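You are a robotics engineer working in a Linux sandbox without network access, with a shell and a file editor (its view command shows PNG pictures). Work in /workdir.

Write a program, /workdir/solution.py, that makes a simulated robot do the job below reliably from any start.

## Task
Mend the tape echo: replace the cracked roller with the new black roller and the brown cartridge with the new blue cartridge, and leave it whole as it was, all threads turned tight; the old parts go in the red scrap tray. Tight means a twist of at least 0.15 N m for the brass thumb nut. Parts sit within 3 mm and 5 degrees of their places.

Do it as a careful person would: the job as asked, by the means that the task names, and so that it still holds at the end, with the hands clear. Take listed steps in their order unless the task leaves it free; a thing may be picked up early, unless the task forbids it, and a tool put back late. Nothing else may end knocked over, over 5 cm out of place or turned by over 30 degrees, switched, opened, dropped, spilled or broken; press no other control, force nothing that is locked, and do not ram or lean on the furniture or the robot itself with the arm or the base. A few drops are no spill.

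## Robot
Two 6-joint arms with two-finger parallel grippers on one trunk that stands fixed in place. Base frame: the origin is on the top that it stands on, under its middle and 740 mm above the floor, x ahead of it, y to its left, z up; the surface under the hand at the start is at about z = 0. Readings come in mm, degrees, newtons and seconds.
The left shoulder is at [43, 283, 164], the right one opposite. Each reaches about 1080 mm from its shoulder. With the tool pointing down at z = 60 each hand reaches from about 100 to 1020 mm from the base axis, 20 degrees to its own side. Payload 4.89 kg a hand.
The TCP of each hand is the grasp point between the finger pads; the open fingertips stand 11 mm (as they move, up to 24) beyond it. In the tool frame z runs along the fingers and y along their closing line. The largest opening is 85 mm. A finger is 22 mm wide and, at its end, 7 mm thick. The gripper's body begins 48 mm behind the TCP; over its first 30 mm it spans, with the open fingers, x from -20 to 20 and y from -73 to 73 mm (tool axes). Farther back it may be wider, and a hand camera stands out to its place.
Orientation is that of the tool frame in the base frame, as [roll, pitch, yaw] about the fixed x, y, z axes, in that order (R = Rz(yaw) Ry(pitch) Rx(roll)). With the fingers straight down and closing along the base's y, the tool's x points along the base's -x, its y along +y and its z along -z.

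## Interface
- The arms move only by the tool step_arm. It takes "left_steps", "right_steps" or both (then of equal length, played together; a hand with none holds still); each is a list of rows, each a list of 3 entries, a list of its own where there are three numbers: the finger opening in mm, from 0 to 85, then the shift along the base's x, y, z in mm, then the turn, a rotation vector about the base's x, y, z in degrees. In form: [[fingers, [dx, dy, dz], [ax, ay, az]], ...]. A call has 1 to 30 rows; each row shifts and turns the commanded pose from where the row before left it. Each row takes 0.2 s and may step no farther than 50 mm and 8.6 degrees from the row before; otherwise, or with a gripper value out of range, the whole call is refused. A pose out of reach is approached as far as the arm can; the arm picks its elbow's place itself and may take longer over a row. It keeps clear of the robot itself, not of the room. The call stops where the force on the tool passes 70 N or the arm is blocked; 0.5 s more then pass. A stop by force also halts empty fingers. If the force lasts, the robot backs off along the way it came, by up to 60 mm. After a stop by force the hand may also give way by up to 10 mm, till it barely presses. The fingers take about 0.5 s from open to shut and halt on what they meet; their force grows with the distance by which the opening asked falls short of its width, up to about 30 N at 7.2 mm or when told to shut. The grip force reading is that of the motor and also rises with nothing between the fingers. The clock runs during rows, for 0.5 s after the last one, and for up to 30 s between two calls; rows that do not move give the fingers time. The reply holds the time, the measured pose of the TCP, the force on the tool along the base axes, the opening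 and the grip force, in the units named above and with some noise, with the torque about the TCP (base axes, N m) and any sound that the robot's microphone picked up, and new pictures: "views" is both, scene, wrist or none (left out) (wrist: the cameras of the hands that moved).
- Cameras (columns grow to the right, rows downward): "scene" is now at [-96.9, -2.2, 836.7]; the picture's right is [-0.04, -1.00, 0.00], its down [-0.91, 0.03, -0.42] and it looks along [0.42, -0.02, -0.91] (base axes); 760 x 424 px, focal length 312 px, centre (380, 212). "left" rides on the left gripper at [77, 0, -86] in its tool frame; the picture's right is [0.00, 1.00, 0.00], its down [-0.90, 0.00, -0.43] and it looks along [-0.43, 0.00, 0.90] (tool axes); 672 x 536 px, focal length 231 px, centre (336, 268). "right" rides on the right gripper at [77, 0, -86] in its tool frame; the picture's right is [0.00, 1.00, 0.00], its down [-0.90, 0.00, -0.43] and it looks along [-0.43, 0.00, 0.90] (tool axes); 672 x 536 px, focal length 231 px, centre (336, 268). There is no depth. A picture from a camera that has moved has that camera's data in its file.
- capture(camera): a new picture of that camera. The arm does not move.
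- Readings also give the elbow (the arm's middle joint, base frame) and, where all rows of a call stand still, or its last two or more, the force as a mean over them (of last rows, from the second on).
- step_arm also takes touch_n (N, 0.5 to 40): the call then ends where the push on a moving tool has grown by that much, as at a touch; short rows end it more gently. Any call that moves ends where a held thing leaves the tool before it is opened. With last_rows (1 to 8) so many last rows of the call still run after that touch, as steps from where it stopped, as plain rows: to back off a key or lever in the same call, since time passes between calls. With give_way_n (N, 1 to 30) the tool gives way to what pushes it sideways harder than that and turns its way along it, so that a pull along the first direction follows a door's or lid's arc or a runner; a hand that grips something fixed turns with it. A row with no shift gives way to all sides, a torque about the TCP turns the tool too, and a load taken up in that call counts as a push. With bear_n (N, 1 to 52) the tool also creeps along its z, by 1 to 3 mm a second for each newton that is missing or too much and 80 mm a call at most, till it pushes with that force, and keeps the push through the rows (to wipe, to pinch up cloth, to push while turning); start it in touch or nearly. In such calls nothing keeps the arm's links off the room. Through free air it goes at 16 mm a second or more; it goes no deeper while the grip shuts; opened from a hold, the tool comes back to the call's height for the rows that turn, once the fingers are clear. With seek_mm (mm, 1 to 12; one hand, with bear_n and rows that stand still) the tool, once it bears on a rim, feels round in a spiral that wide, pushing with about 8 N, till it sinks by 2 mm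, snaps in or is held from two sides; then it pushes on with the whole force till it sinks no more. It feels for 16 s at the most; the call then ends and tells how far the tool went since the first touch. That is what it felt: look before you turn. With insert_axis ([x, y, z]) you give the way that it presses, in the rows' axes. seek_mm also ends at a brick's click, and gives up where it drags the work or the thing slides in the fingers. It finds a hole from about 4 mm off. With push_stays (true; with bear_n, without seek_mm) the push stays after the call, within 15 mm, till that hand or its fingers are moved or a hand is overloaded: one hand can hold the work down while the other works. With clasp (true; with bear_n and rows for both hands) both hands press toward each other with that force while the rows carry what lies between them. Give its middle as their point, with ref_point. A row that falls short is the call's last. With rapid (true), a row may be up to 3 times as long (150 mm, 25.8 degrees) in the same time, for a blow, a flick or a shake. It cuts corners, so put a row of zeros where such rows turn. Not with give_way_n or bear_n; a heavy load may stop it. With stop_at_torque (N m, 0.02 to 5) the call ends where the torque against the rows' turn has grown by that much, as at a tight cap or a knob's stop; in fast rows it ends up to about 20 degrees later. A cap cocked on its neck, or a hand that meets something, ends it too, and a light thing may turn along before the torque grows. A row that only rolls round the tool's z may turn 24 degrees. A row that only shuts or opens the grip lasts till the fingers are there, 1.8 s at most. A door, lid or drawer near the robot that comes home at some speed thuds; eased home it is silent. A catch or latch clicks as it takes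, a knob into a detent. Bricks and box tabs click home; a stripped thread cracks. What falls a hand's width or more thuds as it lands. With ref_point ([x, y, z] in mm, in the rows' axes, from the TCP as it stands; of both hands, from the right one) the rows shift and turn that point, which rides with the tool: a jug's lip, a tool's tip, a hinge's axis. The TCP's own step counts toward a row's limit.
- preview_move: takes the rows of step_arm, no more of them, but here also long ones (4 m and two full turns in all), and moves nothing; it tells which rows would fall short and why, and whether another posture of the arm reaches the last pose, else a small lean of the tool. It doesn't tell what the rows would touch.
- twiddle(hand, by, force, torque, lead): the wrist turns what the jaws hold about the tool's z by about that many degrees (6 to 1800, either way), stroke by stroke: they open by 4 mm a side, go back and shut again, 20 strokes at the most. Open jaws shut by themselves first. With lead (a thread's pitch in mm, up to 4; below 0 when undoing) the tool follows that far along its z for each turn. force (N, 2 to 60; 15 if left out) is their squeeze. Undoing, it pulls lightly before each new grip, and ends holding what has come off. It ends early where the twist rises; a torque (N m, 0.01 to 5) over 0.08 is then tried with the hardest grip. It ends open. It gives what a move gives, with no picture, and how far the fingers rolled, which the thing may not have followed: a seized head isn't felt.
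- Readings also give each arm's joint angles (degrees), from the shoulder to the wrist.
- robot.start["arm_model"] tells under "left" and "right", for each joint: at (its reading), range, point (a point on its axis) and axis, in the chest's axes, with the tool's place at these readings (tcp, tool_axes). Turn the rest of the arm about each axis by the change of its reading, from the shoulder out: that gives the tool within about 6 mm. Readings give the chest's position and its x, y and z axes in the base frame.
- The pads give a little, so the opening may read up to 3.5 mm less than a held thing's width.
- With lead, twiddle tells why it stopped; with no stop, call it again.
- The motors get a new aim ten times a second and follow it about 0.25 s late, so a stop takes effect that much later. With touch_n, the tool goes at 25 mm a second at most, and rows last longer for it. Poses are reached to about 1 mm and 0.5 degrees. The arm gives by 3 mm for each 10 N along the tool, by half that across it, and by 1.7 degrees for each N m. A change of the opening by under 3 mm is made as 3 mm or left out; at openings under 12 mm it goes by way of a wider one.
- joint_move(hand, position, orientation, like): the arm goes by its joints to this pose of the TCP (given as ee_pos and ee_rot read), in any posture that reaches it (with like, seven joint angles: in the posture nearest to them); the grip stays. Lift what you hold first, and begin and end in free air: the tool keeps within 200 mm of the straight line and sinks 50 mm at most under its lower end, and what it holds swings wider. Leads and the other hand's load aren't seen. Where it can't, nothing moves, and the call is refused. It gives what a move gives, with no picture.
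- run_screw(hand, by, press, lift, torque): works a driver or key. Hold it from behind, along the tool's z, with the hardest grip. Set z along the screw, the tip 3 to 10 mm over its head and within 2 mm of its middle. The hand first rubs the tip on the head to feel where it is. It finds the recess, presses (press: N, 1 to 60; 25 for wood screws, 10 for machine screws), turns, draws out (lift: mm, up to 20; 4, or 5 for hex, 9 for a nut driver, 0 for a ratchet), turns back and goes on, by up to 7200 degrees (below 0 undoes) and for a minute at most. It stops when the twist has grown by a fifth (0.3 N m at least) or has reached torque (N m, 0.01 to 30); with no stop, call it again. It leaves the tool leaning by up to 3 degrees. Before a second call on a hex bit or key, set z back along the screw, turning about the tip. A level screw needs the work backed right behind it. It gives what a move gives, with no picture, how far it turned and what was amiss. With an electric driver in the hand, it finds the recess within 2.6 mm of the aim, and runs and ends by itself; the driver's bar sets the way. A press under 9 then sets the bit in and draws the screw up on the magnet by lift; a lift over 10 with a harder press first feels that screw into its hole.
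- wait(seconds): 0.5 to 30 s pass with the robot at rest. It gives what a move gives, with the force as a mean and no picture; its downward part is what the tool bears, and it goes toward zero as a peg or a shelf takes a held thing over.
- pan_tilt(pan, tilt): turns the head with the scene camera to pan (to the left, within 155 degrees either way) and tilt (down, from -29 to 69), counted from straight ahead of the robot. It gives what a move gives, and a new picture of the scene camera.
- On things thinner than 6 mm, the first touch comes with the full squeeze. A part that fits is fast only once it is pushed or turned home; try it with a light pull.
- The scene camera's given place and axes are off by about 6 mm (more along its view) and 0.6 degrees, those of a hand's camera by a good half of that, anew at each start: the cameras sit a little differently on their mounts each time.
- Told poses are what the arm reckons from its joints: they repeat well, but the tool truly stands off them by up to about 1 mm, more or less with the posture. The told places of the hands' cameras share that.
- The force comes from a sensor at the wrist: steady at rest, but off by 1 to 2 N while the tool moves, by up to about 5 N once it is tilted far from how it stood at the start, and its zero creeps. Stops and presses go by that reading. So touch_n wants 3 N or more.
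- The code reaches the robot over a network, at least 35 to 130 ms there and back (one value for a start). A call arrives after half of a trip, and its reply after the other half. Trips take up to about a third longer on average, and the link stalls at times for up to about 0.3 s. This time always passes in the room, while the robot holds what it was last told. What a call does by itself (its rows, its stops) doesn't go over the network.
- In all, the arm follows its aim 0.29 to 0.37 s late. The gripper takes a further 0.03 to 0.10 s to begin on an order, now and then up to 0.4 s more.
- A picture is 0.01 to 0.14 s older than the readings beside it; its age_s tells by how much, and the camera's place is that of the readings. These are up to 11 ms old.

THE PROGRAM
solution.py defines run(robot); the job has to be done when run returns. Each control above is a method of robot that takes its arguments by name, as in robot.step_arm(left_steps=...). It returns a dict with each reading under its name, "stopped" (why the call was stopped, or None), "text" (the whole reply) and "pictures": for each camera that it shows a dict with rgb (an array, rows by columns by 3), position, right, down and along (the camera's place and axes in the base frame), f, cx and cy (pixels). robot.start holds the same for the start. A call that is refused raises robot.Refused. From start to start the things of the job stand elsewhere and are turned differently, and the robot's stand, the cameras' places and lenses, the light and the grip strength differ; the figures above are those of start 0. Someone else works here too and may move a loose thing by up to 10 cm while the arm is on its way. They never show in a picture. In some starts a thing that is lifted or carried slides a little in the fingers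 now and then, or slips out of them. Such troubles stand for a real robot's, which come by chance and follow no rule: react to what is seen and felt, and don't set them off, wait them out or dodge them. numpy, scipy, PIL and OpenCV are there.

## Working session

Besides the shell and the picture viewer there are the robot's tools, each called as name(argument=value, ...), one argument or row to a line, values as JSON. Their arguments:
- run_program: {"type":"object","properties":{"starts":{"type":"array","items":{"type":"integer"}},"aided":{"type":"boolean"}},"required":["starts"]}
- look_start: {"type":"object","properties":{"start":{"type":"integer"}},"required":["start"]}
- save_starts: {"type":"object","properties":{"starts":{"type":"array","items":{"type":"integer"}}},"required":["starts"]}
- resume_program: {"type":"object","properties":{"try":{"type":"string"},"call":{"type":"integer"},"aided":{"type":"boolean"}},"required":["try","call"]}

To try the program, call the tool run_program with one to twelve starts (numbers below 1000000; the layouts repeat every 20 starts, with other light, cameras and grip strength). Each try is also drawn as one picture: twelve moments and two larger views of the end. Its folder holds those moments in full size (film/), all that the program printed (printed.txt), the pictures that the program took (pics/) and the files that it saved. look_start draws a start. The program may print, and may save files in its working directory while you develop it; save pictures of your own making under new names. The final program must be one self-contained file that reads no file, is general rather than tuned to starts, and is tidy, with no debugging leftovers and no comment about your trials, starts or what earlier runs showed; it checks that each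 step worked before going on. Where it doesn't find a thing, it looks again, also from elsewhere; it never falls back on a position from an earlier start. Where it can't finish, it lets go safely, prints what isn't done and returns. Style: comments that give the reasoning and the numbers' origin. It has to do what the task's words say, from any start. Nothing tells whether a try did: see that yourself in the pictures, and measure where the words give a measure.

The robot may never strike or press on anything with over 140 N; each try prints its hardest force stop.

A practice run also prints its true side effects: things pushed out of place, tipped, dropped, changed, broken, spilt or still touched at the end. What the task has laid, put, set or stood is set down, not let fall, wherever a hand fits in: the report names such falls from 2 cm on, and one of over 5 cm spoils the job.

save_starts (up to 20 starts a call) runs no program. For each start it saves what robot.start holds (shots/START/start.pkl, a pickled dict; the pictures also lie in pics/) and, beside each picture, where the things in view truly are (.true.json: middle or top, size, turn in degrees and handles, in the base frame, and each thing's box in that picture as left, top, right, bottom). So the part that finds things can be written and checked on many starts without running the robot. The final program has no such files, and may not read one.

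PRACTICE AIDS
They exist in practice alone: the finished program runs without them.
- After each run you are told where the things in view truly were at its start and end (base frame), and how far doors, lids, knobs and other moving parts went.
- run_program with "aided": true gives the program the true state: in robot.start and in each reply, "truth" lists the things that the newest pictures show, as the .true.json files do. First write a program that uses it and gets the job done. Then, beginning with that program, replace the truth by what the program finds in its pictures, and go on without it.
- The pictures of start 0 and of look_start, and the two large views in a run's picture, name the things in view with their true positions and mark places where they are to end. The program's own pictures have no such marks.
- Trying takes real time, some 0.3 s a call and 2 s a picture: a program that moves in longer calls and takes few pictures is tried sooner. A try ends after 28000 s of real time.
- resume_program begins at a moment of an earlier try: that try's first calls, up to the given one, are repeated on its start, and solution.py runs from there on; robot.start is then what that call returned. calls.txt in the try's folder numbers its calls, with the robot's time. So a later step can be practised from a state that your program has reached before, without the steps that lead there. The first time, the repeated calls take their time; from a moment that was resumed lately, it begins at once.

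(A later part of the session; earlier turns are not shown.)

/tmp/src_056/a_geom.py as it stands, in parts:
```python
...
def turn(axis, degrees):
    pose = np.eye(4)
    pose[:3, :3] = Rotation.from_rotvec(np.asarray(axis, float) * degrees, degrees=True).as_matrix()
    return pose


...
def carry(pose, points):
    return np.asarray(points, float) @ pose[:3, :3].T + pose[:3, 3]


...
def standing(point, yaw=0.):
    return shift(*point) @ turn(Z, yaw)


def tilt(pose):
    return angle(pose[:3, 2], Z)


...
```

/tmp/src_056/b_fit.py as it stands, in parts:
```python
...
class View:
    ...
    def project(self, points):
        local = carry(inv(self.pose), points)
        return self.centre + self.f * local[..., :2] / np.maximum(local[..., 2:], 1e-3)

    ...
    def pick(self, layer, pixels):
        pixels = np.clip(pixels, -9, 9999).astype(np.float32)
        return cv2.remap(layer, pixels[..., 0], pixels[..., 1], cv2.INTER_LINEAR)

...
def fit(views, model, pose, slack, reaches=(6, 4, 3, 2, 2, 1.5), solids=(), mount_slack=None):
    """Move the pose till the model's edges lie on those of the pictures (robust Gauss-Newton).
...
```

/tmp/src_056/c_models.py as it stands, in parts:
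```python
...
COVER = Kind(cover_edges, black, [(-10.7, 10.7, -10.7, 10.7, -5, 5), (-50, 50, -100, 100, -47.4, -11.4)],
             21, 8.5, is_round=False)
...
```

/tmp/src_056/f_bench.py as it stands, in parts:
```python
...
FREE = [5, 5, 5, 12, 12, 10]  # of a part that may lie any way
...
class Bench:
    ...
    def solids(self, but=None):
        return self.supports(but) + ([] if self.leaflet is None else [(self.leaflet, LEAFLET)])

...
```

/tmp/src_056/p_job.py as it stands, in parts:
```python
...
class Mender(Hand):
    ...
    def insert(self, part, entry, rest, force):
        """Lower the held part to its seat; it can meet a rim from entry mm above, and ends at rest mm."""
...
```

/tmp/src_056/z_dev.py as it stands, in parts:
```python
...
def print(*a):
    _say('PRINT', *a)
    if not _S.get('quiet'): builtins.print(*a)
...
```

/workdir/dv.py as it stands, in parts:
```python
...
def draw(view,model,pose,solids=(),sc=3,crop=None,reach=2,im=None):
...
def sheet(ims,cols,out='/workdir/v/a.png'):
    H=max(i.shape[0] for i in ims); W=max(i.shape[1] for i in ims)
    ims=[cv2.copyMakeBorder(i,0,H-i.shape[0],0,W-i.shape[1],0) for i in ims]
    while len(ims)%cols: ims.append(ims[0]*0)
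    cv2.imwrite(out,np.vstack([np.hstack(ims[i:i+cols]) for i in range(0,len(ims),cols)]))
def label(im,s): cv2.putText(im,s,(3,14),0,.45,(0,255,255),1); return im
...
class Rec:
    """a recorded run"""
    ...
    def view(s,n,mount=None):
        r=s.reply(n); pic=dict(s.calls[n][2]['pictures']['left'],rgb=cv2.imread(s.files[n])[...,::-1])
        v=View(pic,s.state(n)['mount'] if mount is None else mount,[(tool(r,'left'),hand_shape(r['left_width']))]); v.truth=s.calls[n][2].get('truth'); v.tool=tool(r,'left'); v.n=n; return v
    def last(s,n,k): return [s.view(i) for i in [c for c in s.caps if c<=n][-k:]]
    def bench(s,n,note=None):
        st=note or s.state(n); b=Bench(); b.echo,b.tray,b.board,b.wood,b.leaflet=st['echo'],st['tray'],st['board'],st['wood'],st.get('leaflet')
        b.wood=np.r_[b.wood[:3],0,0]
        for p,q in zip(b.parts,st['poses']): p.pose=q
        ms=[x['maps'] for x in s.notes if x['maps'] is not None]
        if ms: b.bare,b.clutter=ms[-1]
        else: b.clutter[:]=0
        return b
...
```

View /workdir/v/deck.png

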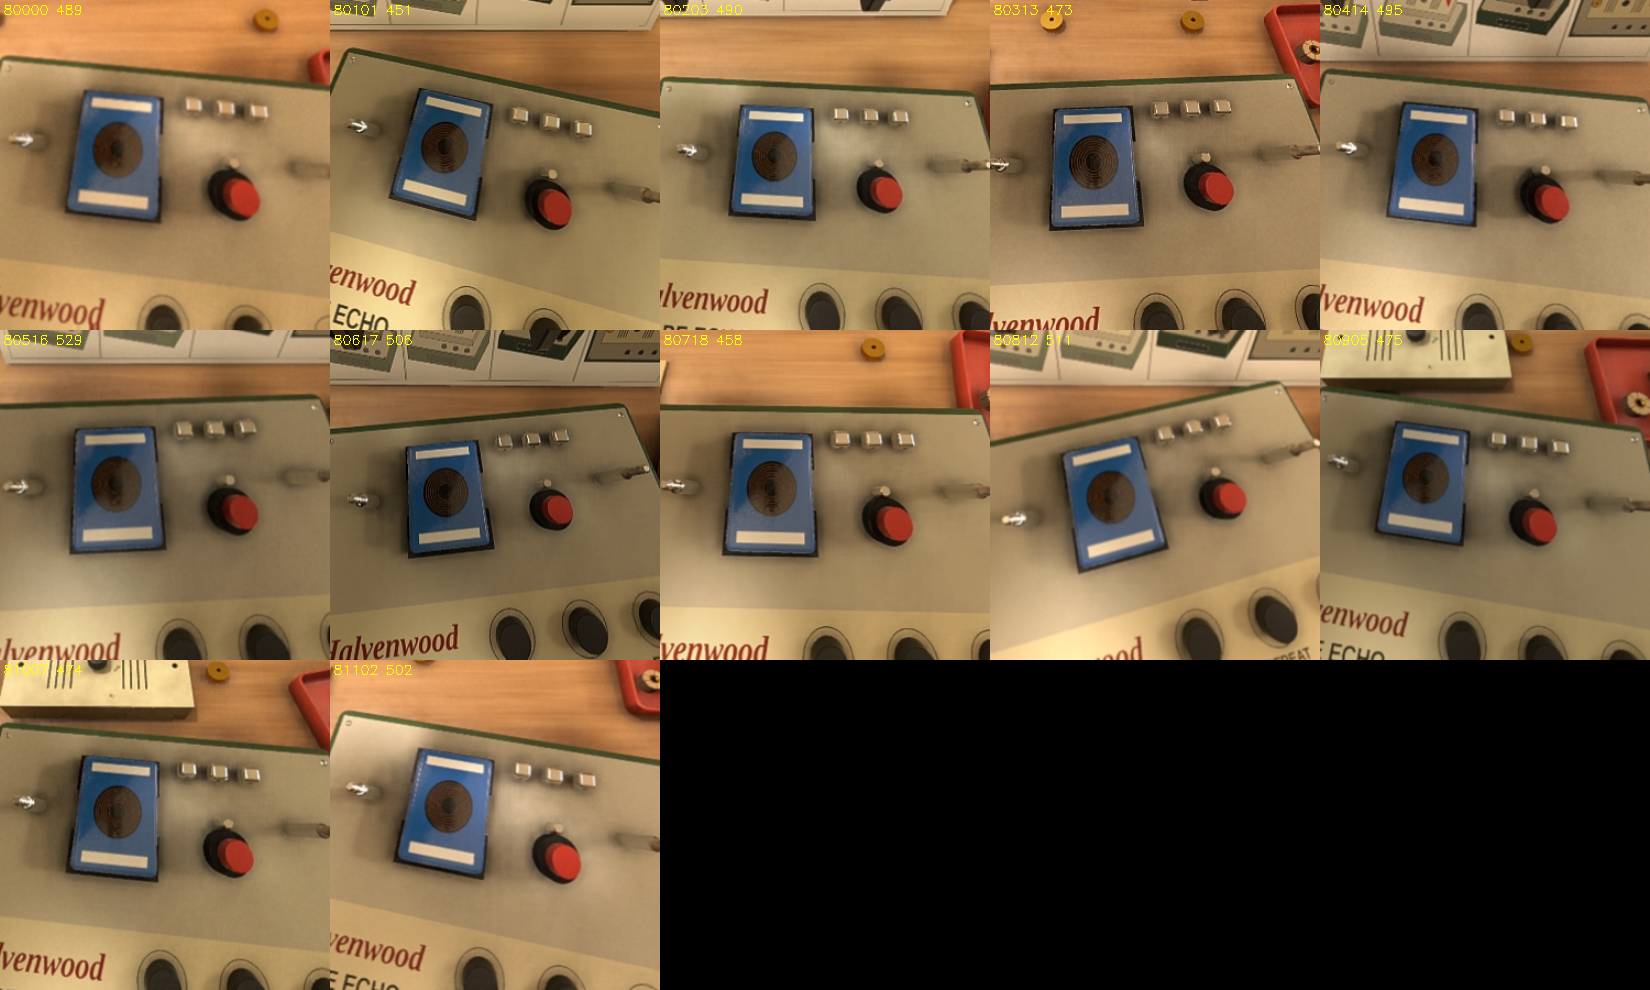

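run_program(
  starts=[90004,90106,90208,90309,90410,90511,90615,90719],
)

```text
start 90004: the program ran to its end; ended at 970 s after 624 calls; force stops 0; side effects: none; picture: runs/057_start90004/film.png
truly, at the start (base frame, mm): green tape echo middle [208.0, -31.0, 65.0], turned -79.0 degrees; new black roller middle [331.0, 163.0, 15.0], turned -176.0 degrees; blue cartridge middle [331.0, 314.0, 17.0], turned -102.0 degrees; cream head cover middle [235.0, -26.0, 107.0], turned -79.0 degrees; brass thumb nut middle [219.0, 58.0, 122.0], turned -79.0 degrees; brass thumb nut middle [251.0, -109.0, 122.0], turned -79.0 degrees; scrap tray top [331.0, -275.0, 4.0], turned -90.0 degrees; tape echo leaflet middle [580.0, -20.0, 133.0], turned -90.0 degrees; napkin middle [582.0, 362.0, 18.0], its own corners [[606.0, 471.0, 1.0], [562.0, 389.0, 2.0], [546.0, 230.0, 1.0], [634.0, 339.0, 1.0]], 26% lying open; spares board middle [345.0, 232.0, 4.0], turned -87.0 degrees; green t-shirt middle [566.0, -397.0, 34.0], its own corners (two of the hem, then the upper outer ends) [[497.0, -397.0, 2.0], [554.0, -397.0, 1.0], [595.0, -491.0, 1.0], [507.0, -315.0, 5.0]], the middle of its top edge [657.0, -402.0, 2.0], 21% lying open; red scrap tray middle [331.0, -275.0, 13.0], turned -90.0 degrees
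truly, at the end (base frame, mm): green tape echo middle [207.0, -31.0, 65.0], turned -79.0 degrees; cream head cover middle [235.0, -26.0, 107.0], turned -80.0 degrees; brass thumb nut middle [219.0, 58.0, 122.0], turned 30.0 degrees; brass thumb nut middle [251.0, -109.0, 122.0], turned 70.0 degrees; cracked roller middle [319.0, -236.0, 11.0], turned -75.0 degrees; brown cartridge middle [335.0, -301.0, 14.0], turned -90.0 degrees; scrap tray top [331.0, -275.0, 4.0], turned -90.0 degrees
The tape echo is mended, and the old parts are in the tray.

start 90106: the program ran to its end; ended at 942 s after 626 calls; force stops 0; side effects: none; picture: runs/057_start90106/film.png
truly, at the start (base frame, mm): green tape echo middle [184.0, -76.0, 65.0], turned -97.0 degrees; new black roller middle [275.0, 169.0, 13.0], turned 20.0 degrees; blue cartridge middle [350.0, 256.0, 18.0], turned 15.0 degrees; cream head cover middle [212.0, -79.0, 107.0], turned -97.0 degrees; brass thumb nut middle [222.0, 5.0, 122.0], turned -97.0 degrees; brass thumb nut middle [202.0, -163.0, 122.0], turned -97.0 degrees; scrap tray top [307.0, -325.0, 4.0], turned -78.0 degrees; tape echo leaflet middle [533.0, -65.0, 133.0], turned -90.0 degrees; green t-shirt middle [516.0, -447.0, 34.0], its own corners (two of the hem, then the upper outer ends) [[447.0, -447.0, 2.0], [504.0, -447.0, 1.0], [545.0, -541.0, 1.0], [457.0, -365.0, 5.0]], the middle of its top edge [607.0, -452.0, 2.0], 21% lying open; red scrap tray middle [307.0, -325.0, 13.0], turned -78.0 degrees; spares board middle [331.0, 187.0, 4.0], turned -93.0 degrees
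truly, at the end (base frame, mm): green tape echo middle [184.0, -76.0, 65.0], turned -97.0 degrees; cream head cover middle [212.0, -79.0, 107.0], turned -97.0 degrees; brass thumb nut middle [222.0, 6.0, 122.0], turned -34.0 degrees; brass thumb nut middle [202.0, -163.0, 122.0], turned -35.0 degrees; cracked roller middle [287.0, -292.0, 11.0], turned -89.0 degrees; brown cartridge middle [318.0, -349.0, 14.0], turned -105.0 degrees; scrap tray top [307.0, -325.0, 4.0], turned -78.0 degrees
The tape echo is mended, and the old parts are in the tray.

start 90208: the program ran to its end; ended at 1118 s after 398 calls; force stops 0; side effects: none; picture: runs/057_start90208/film.png
truly, at the start (base frame, mm): green tape echo middle [225.0, -59.0, 65.0], turned -98.0 degrees; new black roller middle [364.0, 161.0, 15.0], turned 144.0 degrees; blue cartridge middle [443.0, 242.0, 18.0], turned 14.0 degrees; cream head cover middle [252.0, -63.0, 107.0], turned -98.0 degrees; brass thumb nut middle [265.0, 21.0, 122.0], turned -98.0 degrees; brass thumb nut middle [240.0, -147.0, 122.0], turned -98.0 degrees; scrap tray top [400.0, -321.0, 4.0], turned -112.0 degrees; tape echo leaflet middle [631.0, -75.0, 133.0], turned -92.0 degrees; spares board middle [400.0, 180.0, 4.0], turned -90.0 degrees; red scrap tray middle [400.0, -321.0, 13.0], turned -112.0 degrees; green t-shirt middle [616.0, -447.0, 34.0], its own corners (two of the hem, then the upper outer ends) [[547.0, -447.0, 2.0], [604.0, -447.0, 1.0], [645.0, -541.0, 1.0], [557.0, -365.0, 5.0]], the middle of its top edge [707.0, -452.0, 2.0], 21% lying open; napkin middle [632.0, 312.0, 18.0], its own corners [[656.0, 421.0, 1.0], [612.0, 339.0, 2.0], [596.0, 180.0, 1.0], [684.0, 289.0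, 1.0]], 26% lying open
truly, at the end (base frame, mm): green tape echo middle [225.0, -59.0, 65.0], turned -98.0 degrees; new black roller middle [364.0, 161.0, 15.0], turned 144.0 degrees; blue cartridge middle [443.0, 242.0, 18.0], turned 14.0 degrees; cream head cover middle [440.0, -48.0, 27.0], turned -95.0 degrees; red roller cap middle [230.0, -98.0, 102.0], turned -98.0 degrees; brass thumb nut middle [279.0, 180.0, 7.0], turned -23.0 degrees; brass thumb nut middle [409.0, -164.0, 7.0], turned -7.0 degrees; cracked roller middle [230.0, -98.0, 90.0], turned -98.0 degrees; brown cartridge middle [258.0, -31.0, 90.0], turned -98.0 degrees; scrap tray top [400.0, -321.0, 4.0], turned -112.0 degrees
Trying again: stopped in row 4 (left hand): the held thing left the tool; the commanded pose is now the measured one.
Trying again: stopped in row 9 (left hand): the held thing left the tool; the commanded pose is now the measured one.
Stopped: the cover is not to be seen. Not done: take off the cover; pull off the red cap; scrap the cracked roller; fit the new roller; click on the red cap; scrap the brown cartridge; fit the blue cartridge; put on the cover; tighten the left thumb nut; tighten the right thumb nut; check on the cracked roller; check on the brown cartridge.

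start 90309: the program ran to its end; ended at 1016 s after 611 calls; force stops 0; side effects: none; picture: runs/057_start90309/film.png
truly, at the start (base frame, mm): green tape echo middle [242.0, -60.0, 65.0], turned -88.0 degrees; new black roller middle [408.0, 124.0, 15.0], turned -78.0 degrees; blue cartridge middle [393.0, 232.0, 18.0], turned 169.0 degrees; cream head cover middle [270.0, -59.0, 107.0], turned -88.0 degrees; brass thumb nut middle [267.0, 26.0, 122.0], turned -88.0 degrees; brass thumb nut middle [273.0, -144.0, 122.0], turned -88.0 degrees; scrap tray top [380.0, -320.0, 4.0], turned -105.0 degrees; tape echo leaflet middle [633.0, -78.0, 133.0], turned -91.0 degrees; green t-shirt middle [616.0, -447.0, 34.0], its own corners (two of the hem, then the upper outer ends) [[547.0, -447.0, 2.0], [604.0, -447.0, 1.0], [644.0, -541.0, 1.0], [557.0, -365.0, 5.0]], the middle of its top edge [707.0, -453.0, 2.0], 21% lying open; red scrap tray middle [380.0, -320.0, 13.0], turned -105.0 degrees; spares board middle [370.0, 177.0, 4.0], turned -96.0 degrees
truly, at the end (base frame, mm): green tape echo middle [242.0, -60.0, 65.0], turned -88.0 degrees; cream head cover middle [270.0, -59.0, 107.0], turned -88.0 degrees; brass thumb nut middle [267.0, 26.0, 122.0], turned -44.0 degrees; brass thumb nut middle [273.0, -144.0, 122.0], turned 27.0 degrees; cracked roller middle [367.0, -276.0, 11.0], turned -89.0 degrees; brown cartridge middle [376.0, -340.0, 14.0], turned -90.0 degrees; scrap tray top [380.0, -320.0, 4.0], turned -105.0 degrees
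The tape echo is mended, and the old parts are in the tray.

start 90410: the program ran to its end; ended at 1055 s after 631 calls; force stops 0; side effects: none; picture: runs/057_start90410/film.png
truly, at the start (base frame, mm): green tape echo middle [178.0, -78.0, 65.0], turned -82.0 degrees; new black roller middle [272.0, 168.0, 15.0], turned 73.0 degrees; blue cartridge middle [312.0, 245.0, 18.0], turned 133.0 degrees; cream head cover middle [206.0, -74.0, 107.0], turned -82.0 degrees; brass thumb nut middle [194.0, 10.0, 122.0], turned -82.0 degrees; brass thumb nut middle [217.0, -158.0, 122.0], turned -82.0 degrees; scrap tray top [326.0, -326.0, 4.0], turned -102.0 degrees; green t-shirt middle [516.0, -447.0, 34.0], its own corners (two of the hem, then the upper outer ends) [[447.0, -447.0, 2.0], [504.0, -447.0, 1.0], [545.0, -541.0, 1.0], [457.0, -365.0, 5.0]], the middle of its top edge [607.0, -452.0, 2.0], 21% lying open; tape echo leaflet middle [530.0, -70.0, 133.0], turned -90.0 degrees; red scrap tray middle [326.0, -326.0, 13.0], turned -102.0 degrees; napkin middle [532.0, 312.0, 18.0], its own corners [[556.0, 421.0, 1.0], [512.0, 339.0, 2.0], [496.0, 180.0, 1.0], [584.0, 289.0, 1.0]], 26% lying open; spares board middle [296.0, 183.0, 4.0], turned -81.0 degrees
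truly, at the end (base frame, mm): green tape echo middle [178.0, -78.0, 65.0], turned -82.0 degrees; cream head cover middle [206.0, -75.0, 107.0], turned -83.0 degrees; brass thumb nut middle [194.0, 10.0, 122.0], turned 31.0 degrees; brass thumb nut middle [217.0, -158.0, 122.0], turned 55.0 degrees; cracked roller middle [311.0, -284.0, 11.0], turned -74.0 degrees; brown cartridge middle [326.0, -348.0, 14.0], turned -90.0 degrees; scrap tray top [326.0, -326.0, 4.0], turned -102.0 degrees
The tape echo is mended, and the old parts are in the tray.

start 90511: the program ran to its end; ended at 1006 s after 627 calls; force stops 0; side effects: none; picture: runs/057_start90511/film.png
truly, at the start (base frame, mm): green tape echo middle [178.0, 37.0, 65.0], turned -78.0 degrees; new black roller middle [355.0, 310.0, 15.0], turned -171.0 degrees; blue cartridge middle [260.0, 340.0, 18.0], turned 73.0 degrees; cream head cover middle [205.0, 43.0, 107.0], turned -78.0 degrees; brass thumb nut middle [187.0, 126.0, 122.0], turned -78.0 degrees; brass thumb nut middle [223.0, -40.0, 122.0], turned -78.0 degrees; scrap tray top [294.0, -219.0, 4.0], turned -96.0 degrees; tape echo leaflet middle [530.0, 1.0, 133.0], turned -88.0 degrees; red scrap tray middle [294.0, -219.0, 13.0], turned -96.0 degrees; green t-shirt middle [516.0, -347.0, 34.0], its own corners (two of the hem, then the upper outer ends) [[447.0, -347.0, 2.0], [504.0, -347.0, 1.0], [545.0, -441.0, 1.0], [457.0, -265.0, 5.0]], the middle of its top edge [607.0, -352.0, 2.0], 21% lying open; napkin middle [532.0, 412.0, 18.0], its own corners [[556.0, 521.0, 1.0], [512.0, 439.0, 2.0], [496.0, 280.0, 1.0], [584.0, 389.0, 1.0]], 26% lying open; spares board middle [309.0, 290.0, 4.0], turned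 -86.0 degrees
truly, at the end (base frame, mm): green tape echo middle [178.0, 37.0, 65.0], turned -78.0 degrees; cream head cover middle [206.0, 42.0, 107.0], turned -78.0 degrees; brass thumb nut middle [187.0, 126.0, 122.0], turned 18.0 degrees; brass thumb nut middle [223.0, -40.0, 122.0], turned 66.0 degrees; cracked roller middle [288.0, -180.0, 11.0], turned -73.0 degrees; brown cartridge middle [288.0, -244.0, 14.0], turned -75.0 degrees; scrap tray top [294.0, -219.0, 4.0], turned -96.0 degrees; tape echo leaflet middle [530.0, 1.0, 133.0], turned -88.0 degrees
The tape echo is mended, and the old parts are in the tray.

start 90615: the program ran to its end; ended at 985 s after 606 calls; force stops 0; side effects: none; picture: runs/057_start90615/film.png
truly, at the start (base frame, mm): green tape echo middle [235.0, -26.0, 65.0], turned -101.0 degrees; new black roller middle [368.0, 160.0, 15.0], turned -45.0 degrees; blue cartridge middle [344.0, 253.0, 18.0], turned -54.0 degrees; cream head cover middle [262.0, -31.0, 107.0], turned -101.0 degrees; brass thumb nut middle [278.0, 52.0, 122.0], turned -101.0 degrees; brass thumb nut middle [247.0, -115.0, 122.0], turned -101.0 degrees; scrap tray top [347.0, -279.0, 4.0], turned -103.0 degrees; green t-shirt middle [566.0, -397.0, 34.0], its own corners (two of the hem, then the upper outer ends) [[497.0, -397.0, 2.0], [554.0, -397.0, 1.0], [594.0, -491.0, 1.0], [507.0, -315.0, 5.0]], the middle of its top edge [657.0, -403.0, 2.0], 21% lying open; tape echo leaflet middle [580.0, -20.0, 133.0], turned -90.0 degrees; spares board middle [377.0, 226.0, 4.0], turned -91.0 degrees; red scrap tray middle [347.0, -279.0, 13.0], turned -103.0 degrees; napkin middle [582.0, 362.0, 18.0], its own corners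 [[606.0, 471.0, 1.0], [562.0, 389.0, 2.0], [546.0, 230.0, 1.0], [634.0, 339.0, 1.0]], 26% lying open
truly, at the end (base frame, mm): green tape echo middle [235.0, -26.0, 65.0], turned -101.0 degrees; cream head cover middle [263.0, -32.0, 107.0], turned -101.0 degrees; brass thumb nut middle [278.0, 53.0, 122.0], turned 35.0 degrees; brass thumb nut middle [246.0, -115.0, 122.0], turned -34.0 degrees; cracked roller middle [320.0, -236.0, 11.0], turned -104.0 degrees; brown cartridge middle [336.0, -300.0, 14.0], turned -105.0 degrees; scrap tray top [347.0, -279.0, 4.0], turned -103.0 degrees
The tape echo is mended, and the old parts are in the tray.

start 90719: the program ran to its end; ended at 908 s after 603 calls; force stops 0; side effects: none; picture: runs/057_start90719/film.png
truly, at the start (base frame, mm): green tape echo middle [242.0, -67.0, 65.0], turned -91.0 degrees; new black roller middle [418.0, 112.0, 15.0], turned -5.0 degrees; blue cartridge middle [388.0, 223.0, 18.0], turned 86.0 degrees; cream head cover middle [270.0, -67.0, 107.0], turned -91.0 degrees; brass thumb nut middle [272.0, 18.0, 122.0], turned -91.0 degrees; brass thumb nut middle [269.0, -152.0, 122.0], turned -91.0 degrees; scrap tray top [392.0, -314.0, 4.0], turned -81.0 degrees; tape echo leaflet middle [630.0, -70.0, 133.0], turned -90.0 degrees; green t-shirt middle [616.0, -447.0, 34.0], its own corners (two of the hem, then the upper outer ends) [[547.0, -447.0, 2.0], [604.0, -447.0, 1.0], [645.0, -541.0, 1.0], [557.0, -365.0, 5.0]], the middle of its top edge [707.0, -452.0, 2.0], 21% lying open; red scrap tray middle [392.0, -314.0, 13.0], turned -81.0 degrees; spares board middle [413.0, 178.0, 4.0], turned -77.0 degrees; napkin middle [632.0, 312.0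, 18.0], its own corners [[656.0, 421.0, 1.0], [612.0, 339.0, 2.0], [596.0, 180.0, 1.0], [684.0, 289.0, 1.0]], 26% lying open
truly, at the end (base frame, mm): green tape echo middle [242.0, -66.0, 65.0], turned -91.0 degrees; cream head cover middle [270.0, -67.0, 107.0], turned -91.0 degrees; brass thumb nut middle [271.0, 18.0, 122.0], turned -44.0 degrees; brass thumb nut middle [269.0, -152.0, 122.0], turned -45.0 degrees; cracked roller middle [367.0, -275.0, 11.0], turned -119.0 degrees; brown cartridge middle [384.0, -340.0, 14.0], turned -90.0 degrees; scrap tray top [392.0, -314.0, 4.0], turned -81.0 degrees
The tape echo is mended, and the old parts are in the tray.
```

```bash
cd /workdir; python3 - <<'E'
from dv import *
fs=sorted(glob.glob('runs/057_start90208/pics/*_left.png'),key=lambda f:int(os.path.basename(f).split('_')[0]))
ns=[int(os.path.basename(f).split('_')[0]) for f in fs]; print(ns[-62:])
sheet([label(cv2.resize(cv2.imread(f)[::-1,::-1],(252,201),interpolation=cv2.INTER_AREA),str(n)) for f,n in list(zip(fs,ns))[-46:-34]],6)
E
sed -n 1,400p src/b_fit.py | grep -n "^def \|^class \|    def \|^[A-Z_, ]* = "
```

```text
[54, 57, 61, 66, 70, 72, 120, 123, 128, 131, 133, 232, 235, 238, 241, 245, 249, 251, 298, 301, 304, 307, 312, 315, 317, 329, 332, 336, 339, 342, 345, 348, 352, 355, 359, 362, 366, 369, 373, 376, 379, 382, 386, 389, 392, 395, 398, 401, 404, 407, 411, 414, 417, 420, 424, 427, 430, 433, 437, 440, 443, 446]
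9:ANY, DARK, LIGHT, STRIPE = range(4)
10:EDGE_SEEN = 0.07  # contrast across 2 px that stands clear of the grain of wood and sensor
13:def samples(points, tangent, outward, kind, half_width=0.):
19:def segment(a, b, outward, kind, pitch, half_width=0.):
26:def circle(centre, radius, kind, count, half_width=0.):
32:def rectangle(centre, half_x, half_y, kind, pitch, corner=0.):
41:def cylinder(eye, centre, radius, height, kind, count, crease=False):
58:def block(eye, centre, half, kind, pitch, fillet=0.):
73:class View:
76:    def __init__(self, picture, mount, blockers=()):
86:    def eye(self):
90:    def tint(self):
101:    def edges_near(self, reach):
113:    def project(self, points):
117:    def ray(self, pixel):
120:    def at_height(self, pixel, z):
124:    def sees(self, points, solids=(), border=3):
129:    def pick(self, layer, pixels):
133:    def find_edges(self, pixels, normals, kinds, half_widths, reach):
155:def match(view, model, pose, reach, solids=()):
176:def fit(views, model, pose, slack, reaches=(6, 4, 3, 2, 2, 1.5), solids=(), mount_slack=None):
202:def sweep(views, model, middle, attitudes, pitch):
223:def agreement(offset, contrast):
228:def support(views, model, pose, solids=()):
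233:def soundness(views, model, pose, solids):
```

View /workdir/v/a.png

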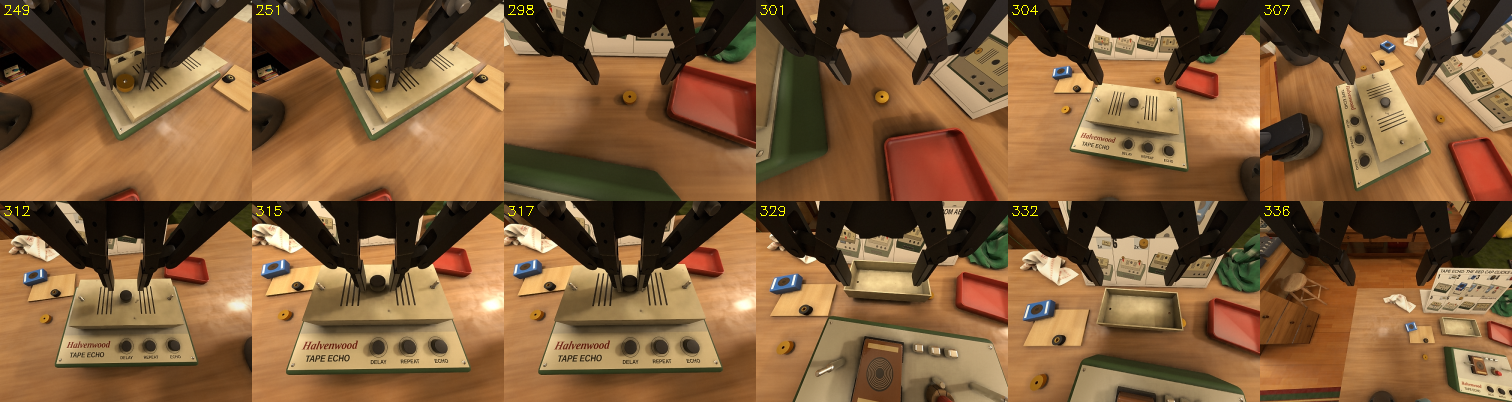

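```bash
cd /workdir; sed -n 13,71p src/b_fit.py; sed -n 88,100p src/b_fit.py; sed -n 223,245p src/b_fit.py; cat > /tmp/g4.py <<'E'
import sys; sys.path.insert(0,'/workdir')
from dv import *
ims=[]
for run,n,c,yaw in (('054_start62306',193,(354,-72),-16),('054_start62408',489,(482,-40),1)):
    R=Rec(run); b=R.bench(n); V=R.last(n,2); P=standing((*c,5),yaw)@turn(Y,180)
    P,q=fit(V,COVER.edges,P,FREE,(4,3,2,2),b.solids(b.cover)); print(q,P[:3,3],tilt(P))
    v=V[1]; ims.append(draw(v,COVER.edges,P,b.solids(b.cover),sc=2,crop=560))
    for v in V+[R.view(k) for k in R.caps if n<k<n+11]:
        pts=carry(P,[(x,y,-13) for x in (-20,0,20) for y in (-60,0,60)]); t=np.array([v.pick((v.tint-b.wood)[...,i],v.project(pts)[None])[0] for i in range(3)])
        print(v.n,t.min(1),t.max(1))
sheet(ims,2)
E
python3 /tmp/g4.py
```

```text
def samples(points, tangent, outward, kind, half_width=0.):
    rows = np.empty((len(points), 11))
    rows[:, :3], rows[:, 3:6], rows[:, 6:9], rows[:, 9:] = points, tangent, outward, (kind, half_width)
    return rows


def segment(a, b, outward, kind, pitch, half_width=0.):
    a, b = np.array(a, float), np.array(b, float)
    count = max(2, int(norm(b - a) / pitch))
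    at = (np.arange(count)[:, None] + 0.5) / count
    return samples(a + at * (b - a), unit(b - a), outward, kind, half_width)


def circle(centre, radius, kind, count, half_width=0.):
    at = (np.arange(count) + 0.5) * 2 * np.pi / count
    out = np.c_[np.cos(at), np.sin(at), 0 * at]
    return samples(centre + radius * out, np.cross(Z, out), out, kind, half_width)


def rectangle(centre, half_x, half_y, kind, pitch, corner=0.):
    sides = []
    for out, along, depth, half in ((X, Y, half_x, half_y), (Y, X, half_y, half_x)):
        for s in (1, -1):
            middle, reach = centre + s * depth * out, (half - corner) * along
            sides.append(segment(middle - reach, middle + reach, s * out, kind, pitch))
    return np.vstack(sides)


def cylinder(eye, centre, radius, height, kind, count, crease=False):
    """The outline of an upright cylinder as seen from the eye; with crease, all the near face's rim."""
    to_eye, found = eye - centre, []
    for s in (1, -1):
        rim = circle(centre + s * height / 2 * Z, radius, kind, count)
        side_seen = rim[:, 6:9] @ to_eye > radius
        face_seen = s * to_eye[2] > height / 2
        found.append(rim[(side_seen != face_seen) | (face_seen and crease)])
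    distance = norm(to_eye[:2])
    if distance > 1.5 * radius:
        for s in (1, -1):
            out = turn(Z, s * np.degrees(np.arccos(radius / distance)))[:3, :2] @ unit(to_eye[:2])
            middle = centre + radius * out
            found.append(segment(middle - 0.4 * height * Z, middle + 0.4 * height * Z, out, kind, 2.5))
    return np.vstack(found)


def block(eye, centre, half, kind, pitch, fillet=0.):
    """The outline of a box with rounded edges as seen from the eye."""
    to_eye, axes, half, found = eye - centre, np.eye(3), np.array(half, float), [np.empty((0, 11))]
    for i, j, k in ((0, 1, 2), (1, 2, 0), (2, 0, 1)):
        for s, t in itertools.product((1, -1), repeat=2):
            if (s * to_eye[i] > half[i]) == (t * to_eye[j] > half[j]):
                continue
            core = centre + s * (half[i] - fillet) * axes[i] + t * (half[j] - fillet) * axes[j]
            out = unit(np.cross(axes[k], eye - core))
            out *= np.sign(s * out[i] + t * out[j])
            reach = (half[k] - fillet - 1) * axes[k]
            found.append(segment(core + fillet * out - reach, core + fillet * out + reach, out, kind, pitch))
    return np.vstack(found)


    def tint(self):
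        """Logarithms of red over green, of green over blue and of the brightness, then shade and oddness.

        A camera's gain and colour cast only add a constant to these.
        """
        level = np.log(self.rgb + 6)
        tint = np.dstack([-np.diff(level, axis=2), level.mean(2)])
        coarse = np.clip((tint + (2, 2, -2)) * 60, 0, 255).astype(np.uint8)
        against = cv2.medianBlur(coarse, 91) / np.float32(60) - coarse / np.float32(60)
        return np.dstack([tint, against[..., 2], norm(against[..., :2], axis=2)])

def agreement(offset, contrast):
    """For each edge sample, from 0 to 1, how clearly an edge lies within a pixel of it."""
    return np.clip(contrast / EDGE_SEEN - 0.5, 0, 1) * np.exp(-(offset / 1.1) ** 4)


def support(views, model, pose, solids=()):
    found = np.concatenate([agreement(*match(view, model, pose, 2, solids)[1:3]) for view in views])
    return found.sum() / max(len(found), 20)


def soundness(views, model, pose, solids):
    """A factor, 1 at best, that marks a fit down if it is hidden in a picture or lacks the edges of one bearing.

    Any dark band would match the two long sides of a roller seen edge-on.
    """
    seen = wanted = weakest = 0
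    for view in views:
        rows, offset, contrast, gain = match(view, model, pose, 2, solids)
        bearings = (unit(gain[:, :2]) @ circle(ORIGIN, 1, ANY, 12)[:6, :2].T) ** 8
        weakest += len(rows) * ((agreement(offset, contrast) @ bearings + 0.3) / (bearings.sum(0) + 0.6)).min()
        seen += len(rows)
        wanted += max(len(rows), len(model(carry(inv(pose), view.eye))) / 2, 1)
    return min(seen, 0.4 * seen + weakest) / wanted
0.7521950537931225 [355.   -72.03   2.51] 177.91575752787628
190 [-0.23 -0.16 -0.19] [-0.16 -0.03  0.38]
193 [-0.15 -0.04 -0.33] [-0.13  0.   -0.14]
196 [-0.28 -0.18  0.33] [-0.2  -0.13  0.5 ]
199 [-0.18 -0.1  -0.05] [-0.16 -0.04  0.18]
202 [-0.25 -0.19  0.28] [-0.2  -0.15  0.46]
0.8992030726286682 [480.16 -39.75   4.73] 176.90048280346727
486 [-0.29 -0.22 -0.8 ] [0.05 0.19 0.41]
489 [-0.29 -0.22  0.24] [-0.2  -0.15  0.41]
492 [-0.29 -0.21  0.29] [-0.2  -0.14  0.42]
495 [-0.35 -0.23  0.32] [-0.2  -0.14  0.48]
498 [-0.3  -0.24  0.22] [-0.21 -0.15  0.39]
```

View /workdir/v/a.png

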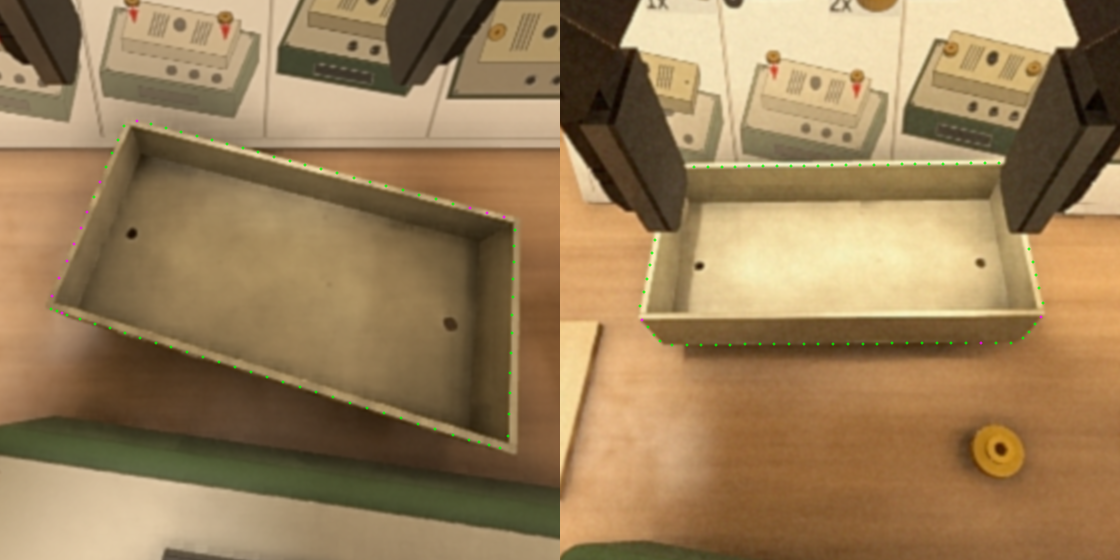

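```bash
cd /workdir; ls; wc -l src/*; diff -r src /tmp/src_056 && echo same; cmp solution.py /tmp/final_056.py && echo final_same; cat build.sh; cat ed.py
```

```text
M0.npy
__pycache__
build.sh
chk.py
deck.py
dr.py
drop.py
dropcap.py
dv.py
e1.py
e10.py
e11.py
e12.py
e13.py
e2.py
e3.py
e4.py
e5.py
e6.py
e7.py
e8.py
e9.py
ed.py
fe.py
fe2.py
id2.py
id3.py
id4.py
id5.py
idtest.py
lg.sh
lib0.py
mk.sh
mont.py
ortho.py
pics
rank.py
raw.py
runs
sb.sh
seq.py
seq2.py
shots
solution.py
src
start0
t1.py
t2.py
t3.py
t4.py
t5.py
t6.py
t7.py
t8.py
t9.py
v
why.py
wk.py
   149 src/a_geom.py
   245 src/b_fit.py
   206 src/c_models.py
   390 src/f_bench.py
   201 src/m_arm.py
   487 src/n_hand.py
   392 src/p_job.py
    57 src/z_dev.py
  2127 total
same
final_same
#!/bin/bash
# build.sh [final | extra.py]
cd /workdir
if [ "$1" = final ]; then cat src/[a-y]_*.py | grep -v '^ *note(' > solution.py; else cat src/[a-z]_*.py $1 > solution.py; fi
python3 -m py_compile solution.py && wc -l solution.py
"""tiny edit helpers"""
def sub(f,old,new,n=1):
    p='/workdir/src/'+f; s=open(p).read(); assert old in s,(f,old[:60]); open(p,'w').write(s.replace(old,new) if n==0 else s.replace(old,new,n))
def between(f,a,b,new):
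    p='/workdir/src/'+f; s=open(p).read(); i=s.index(a); j=len(s) if b is None else s.index(b,i+1); open(p,'w').write(s[:i]+new+s[j:])
```

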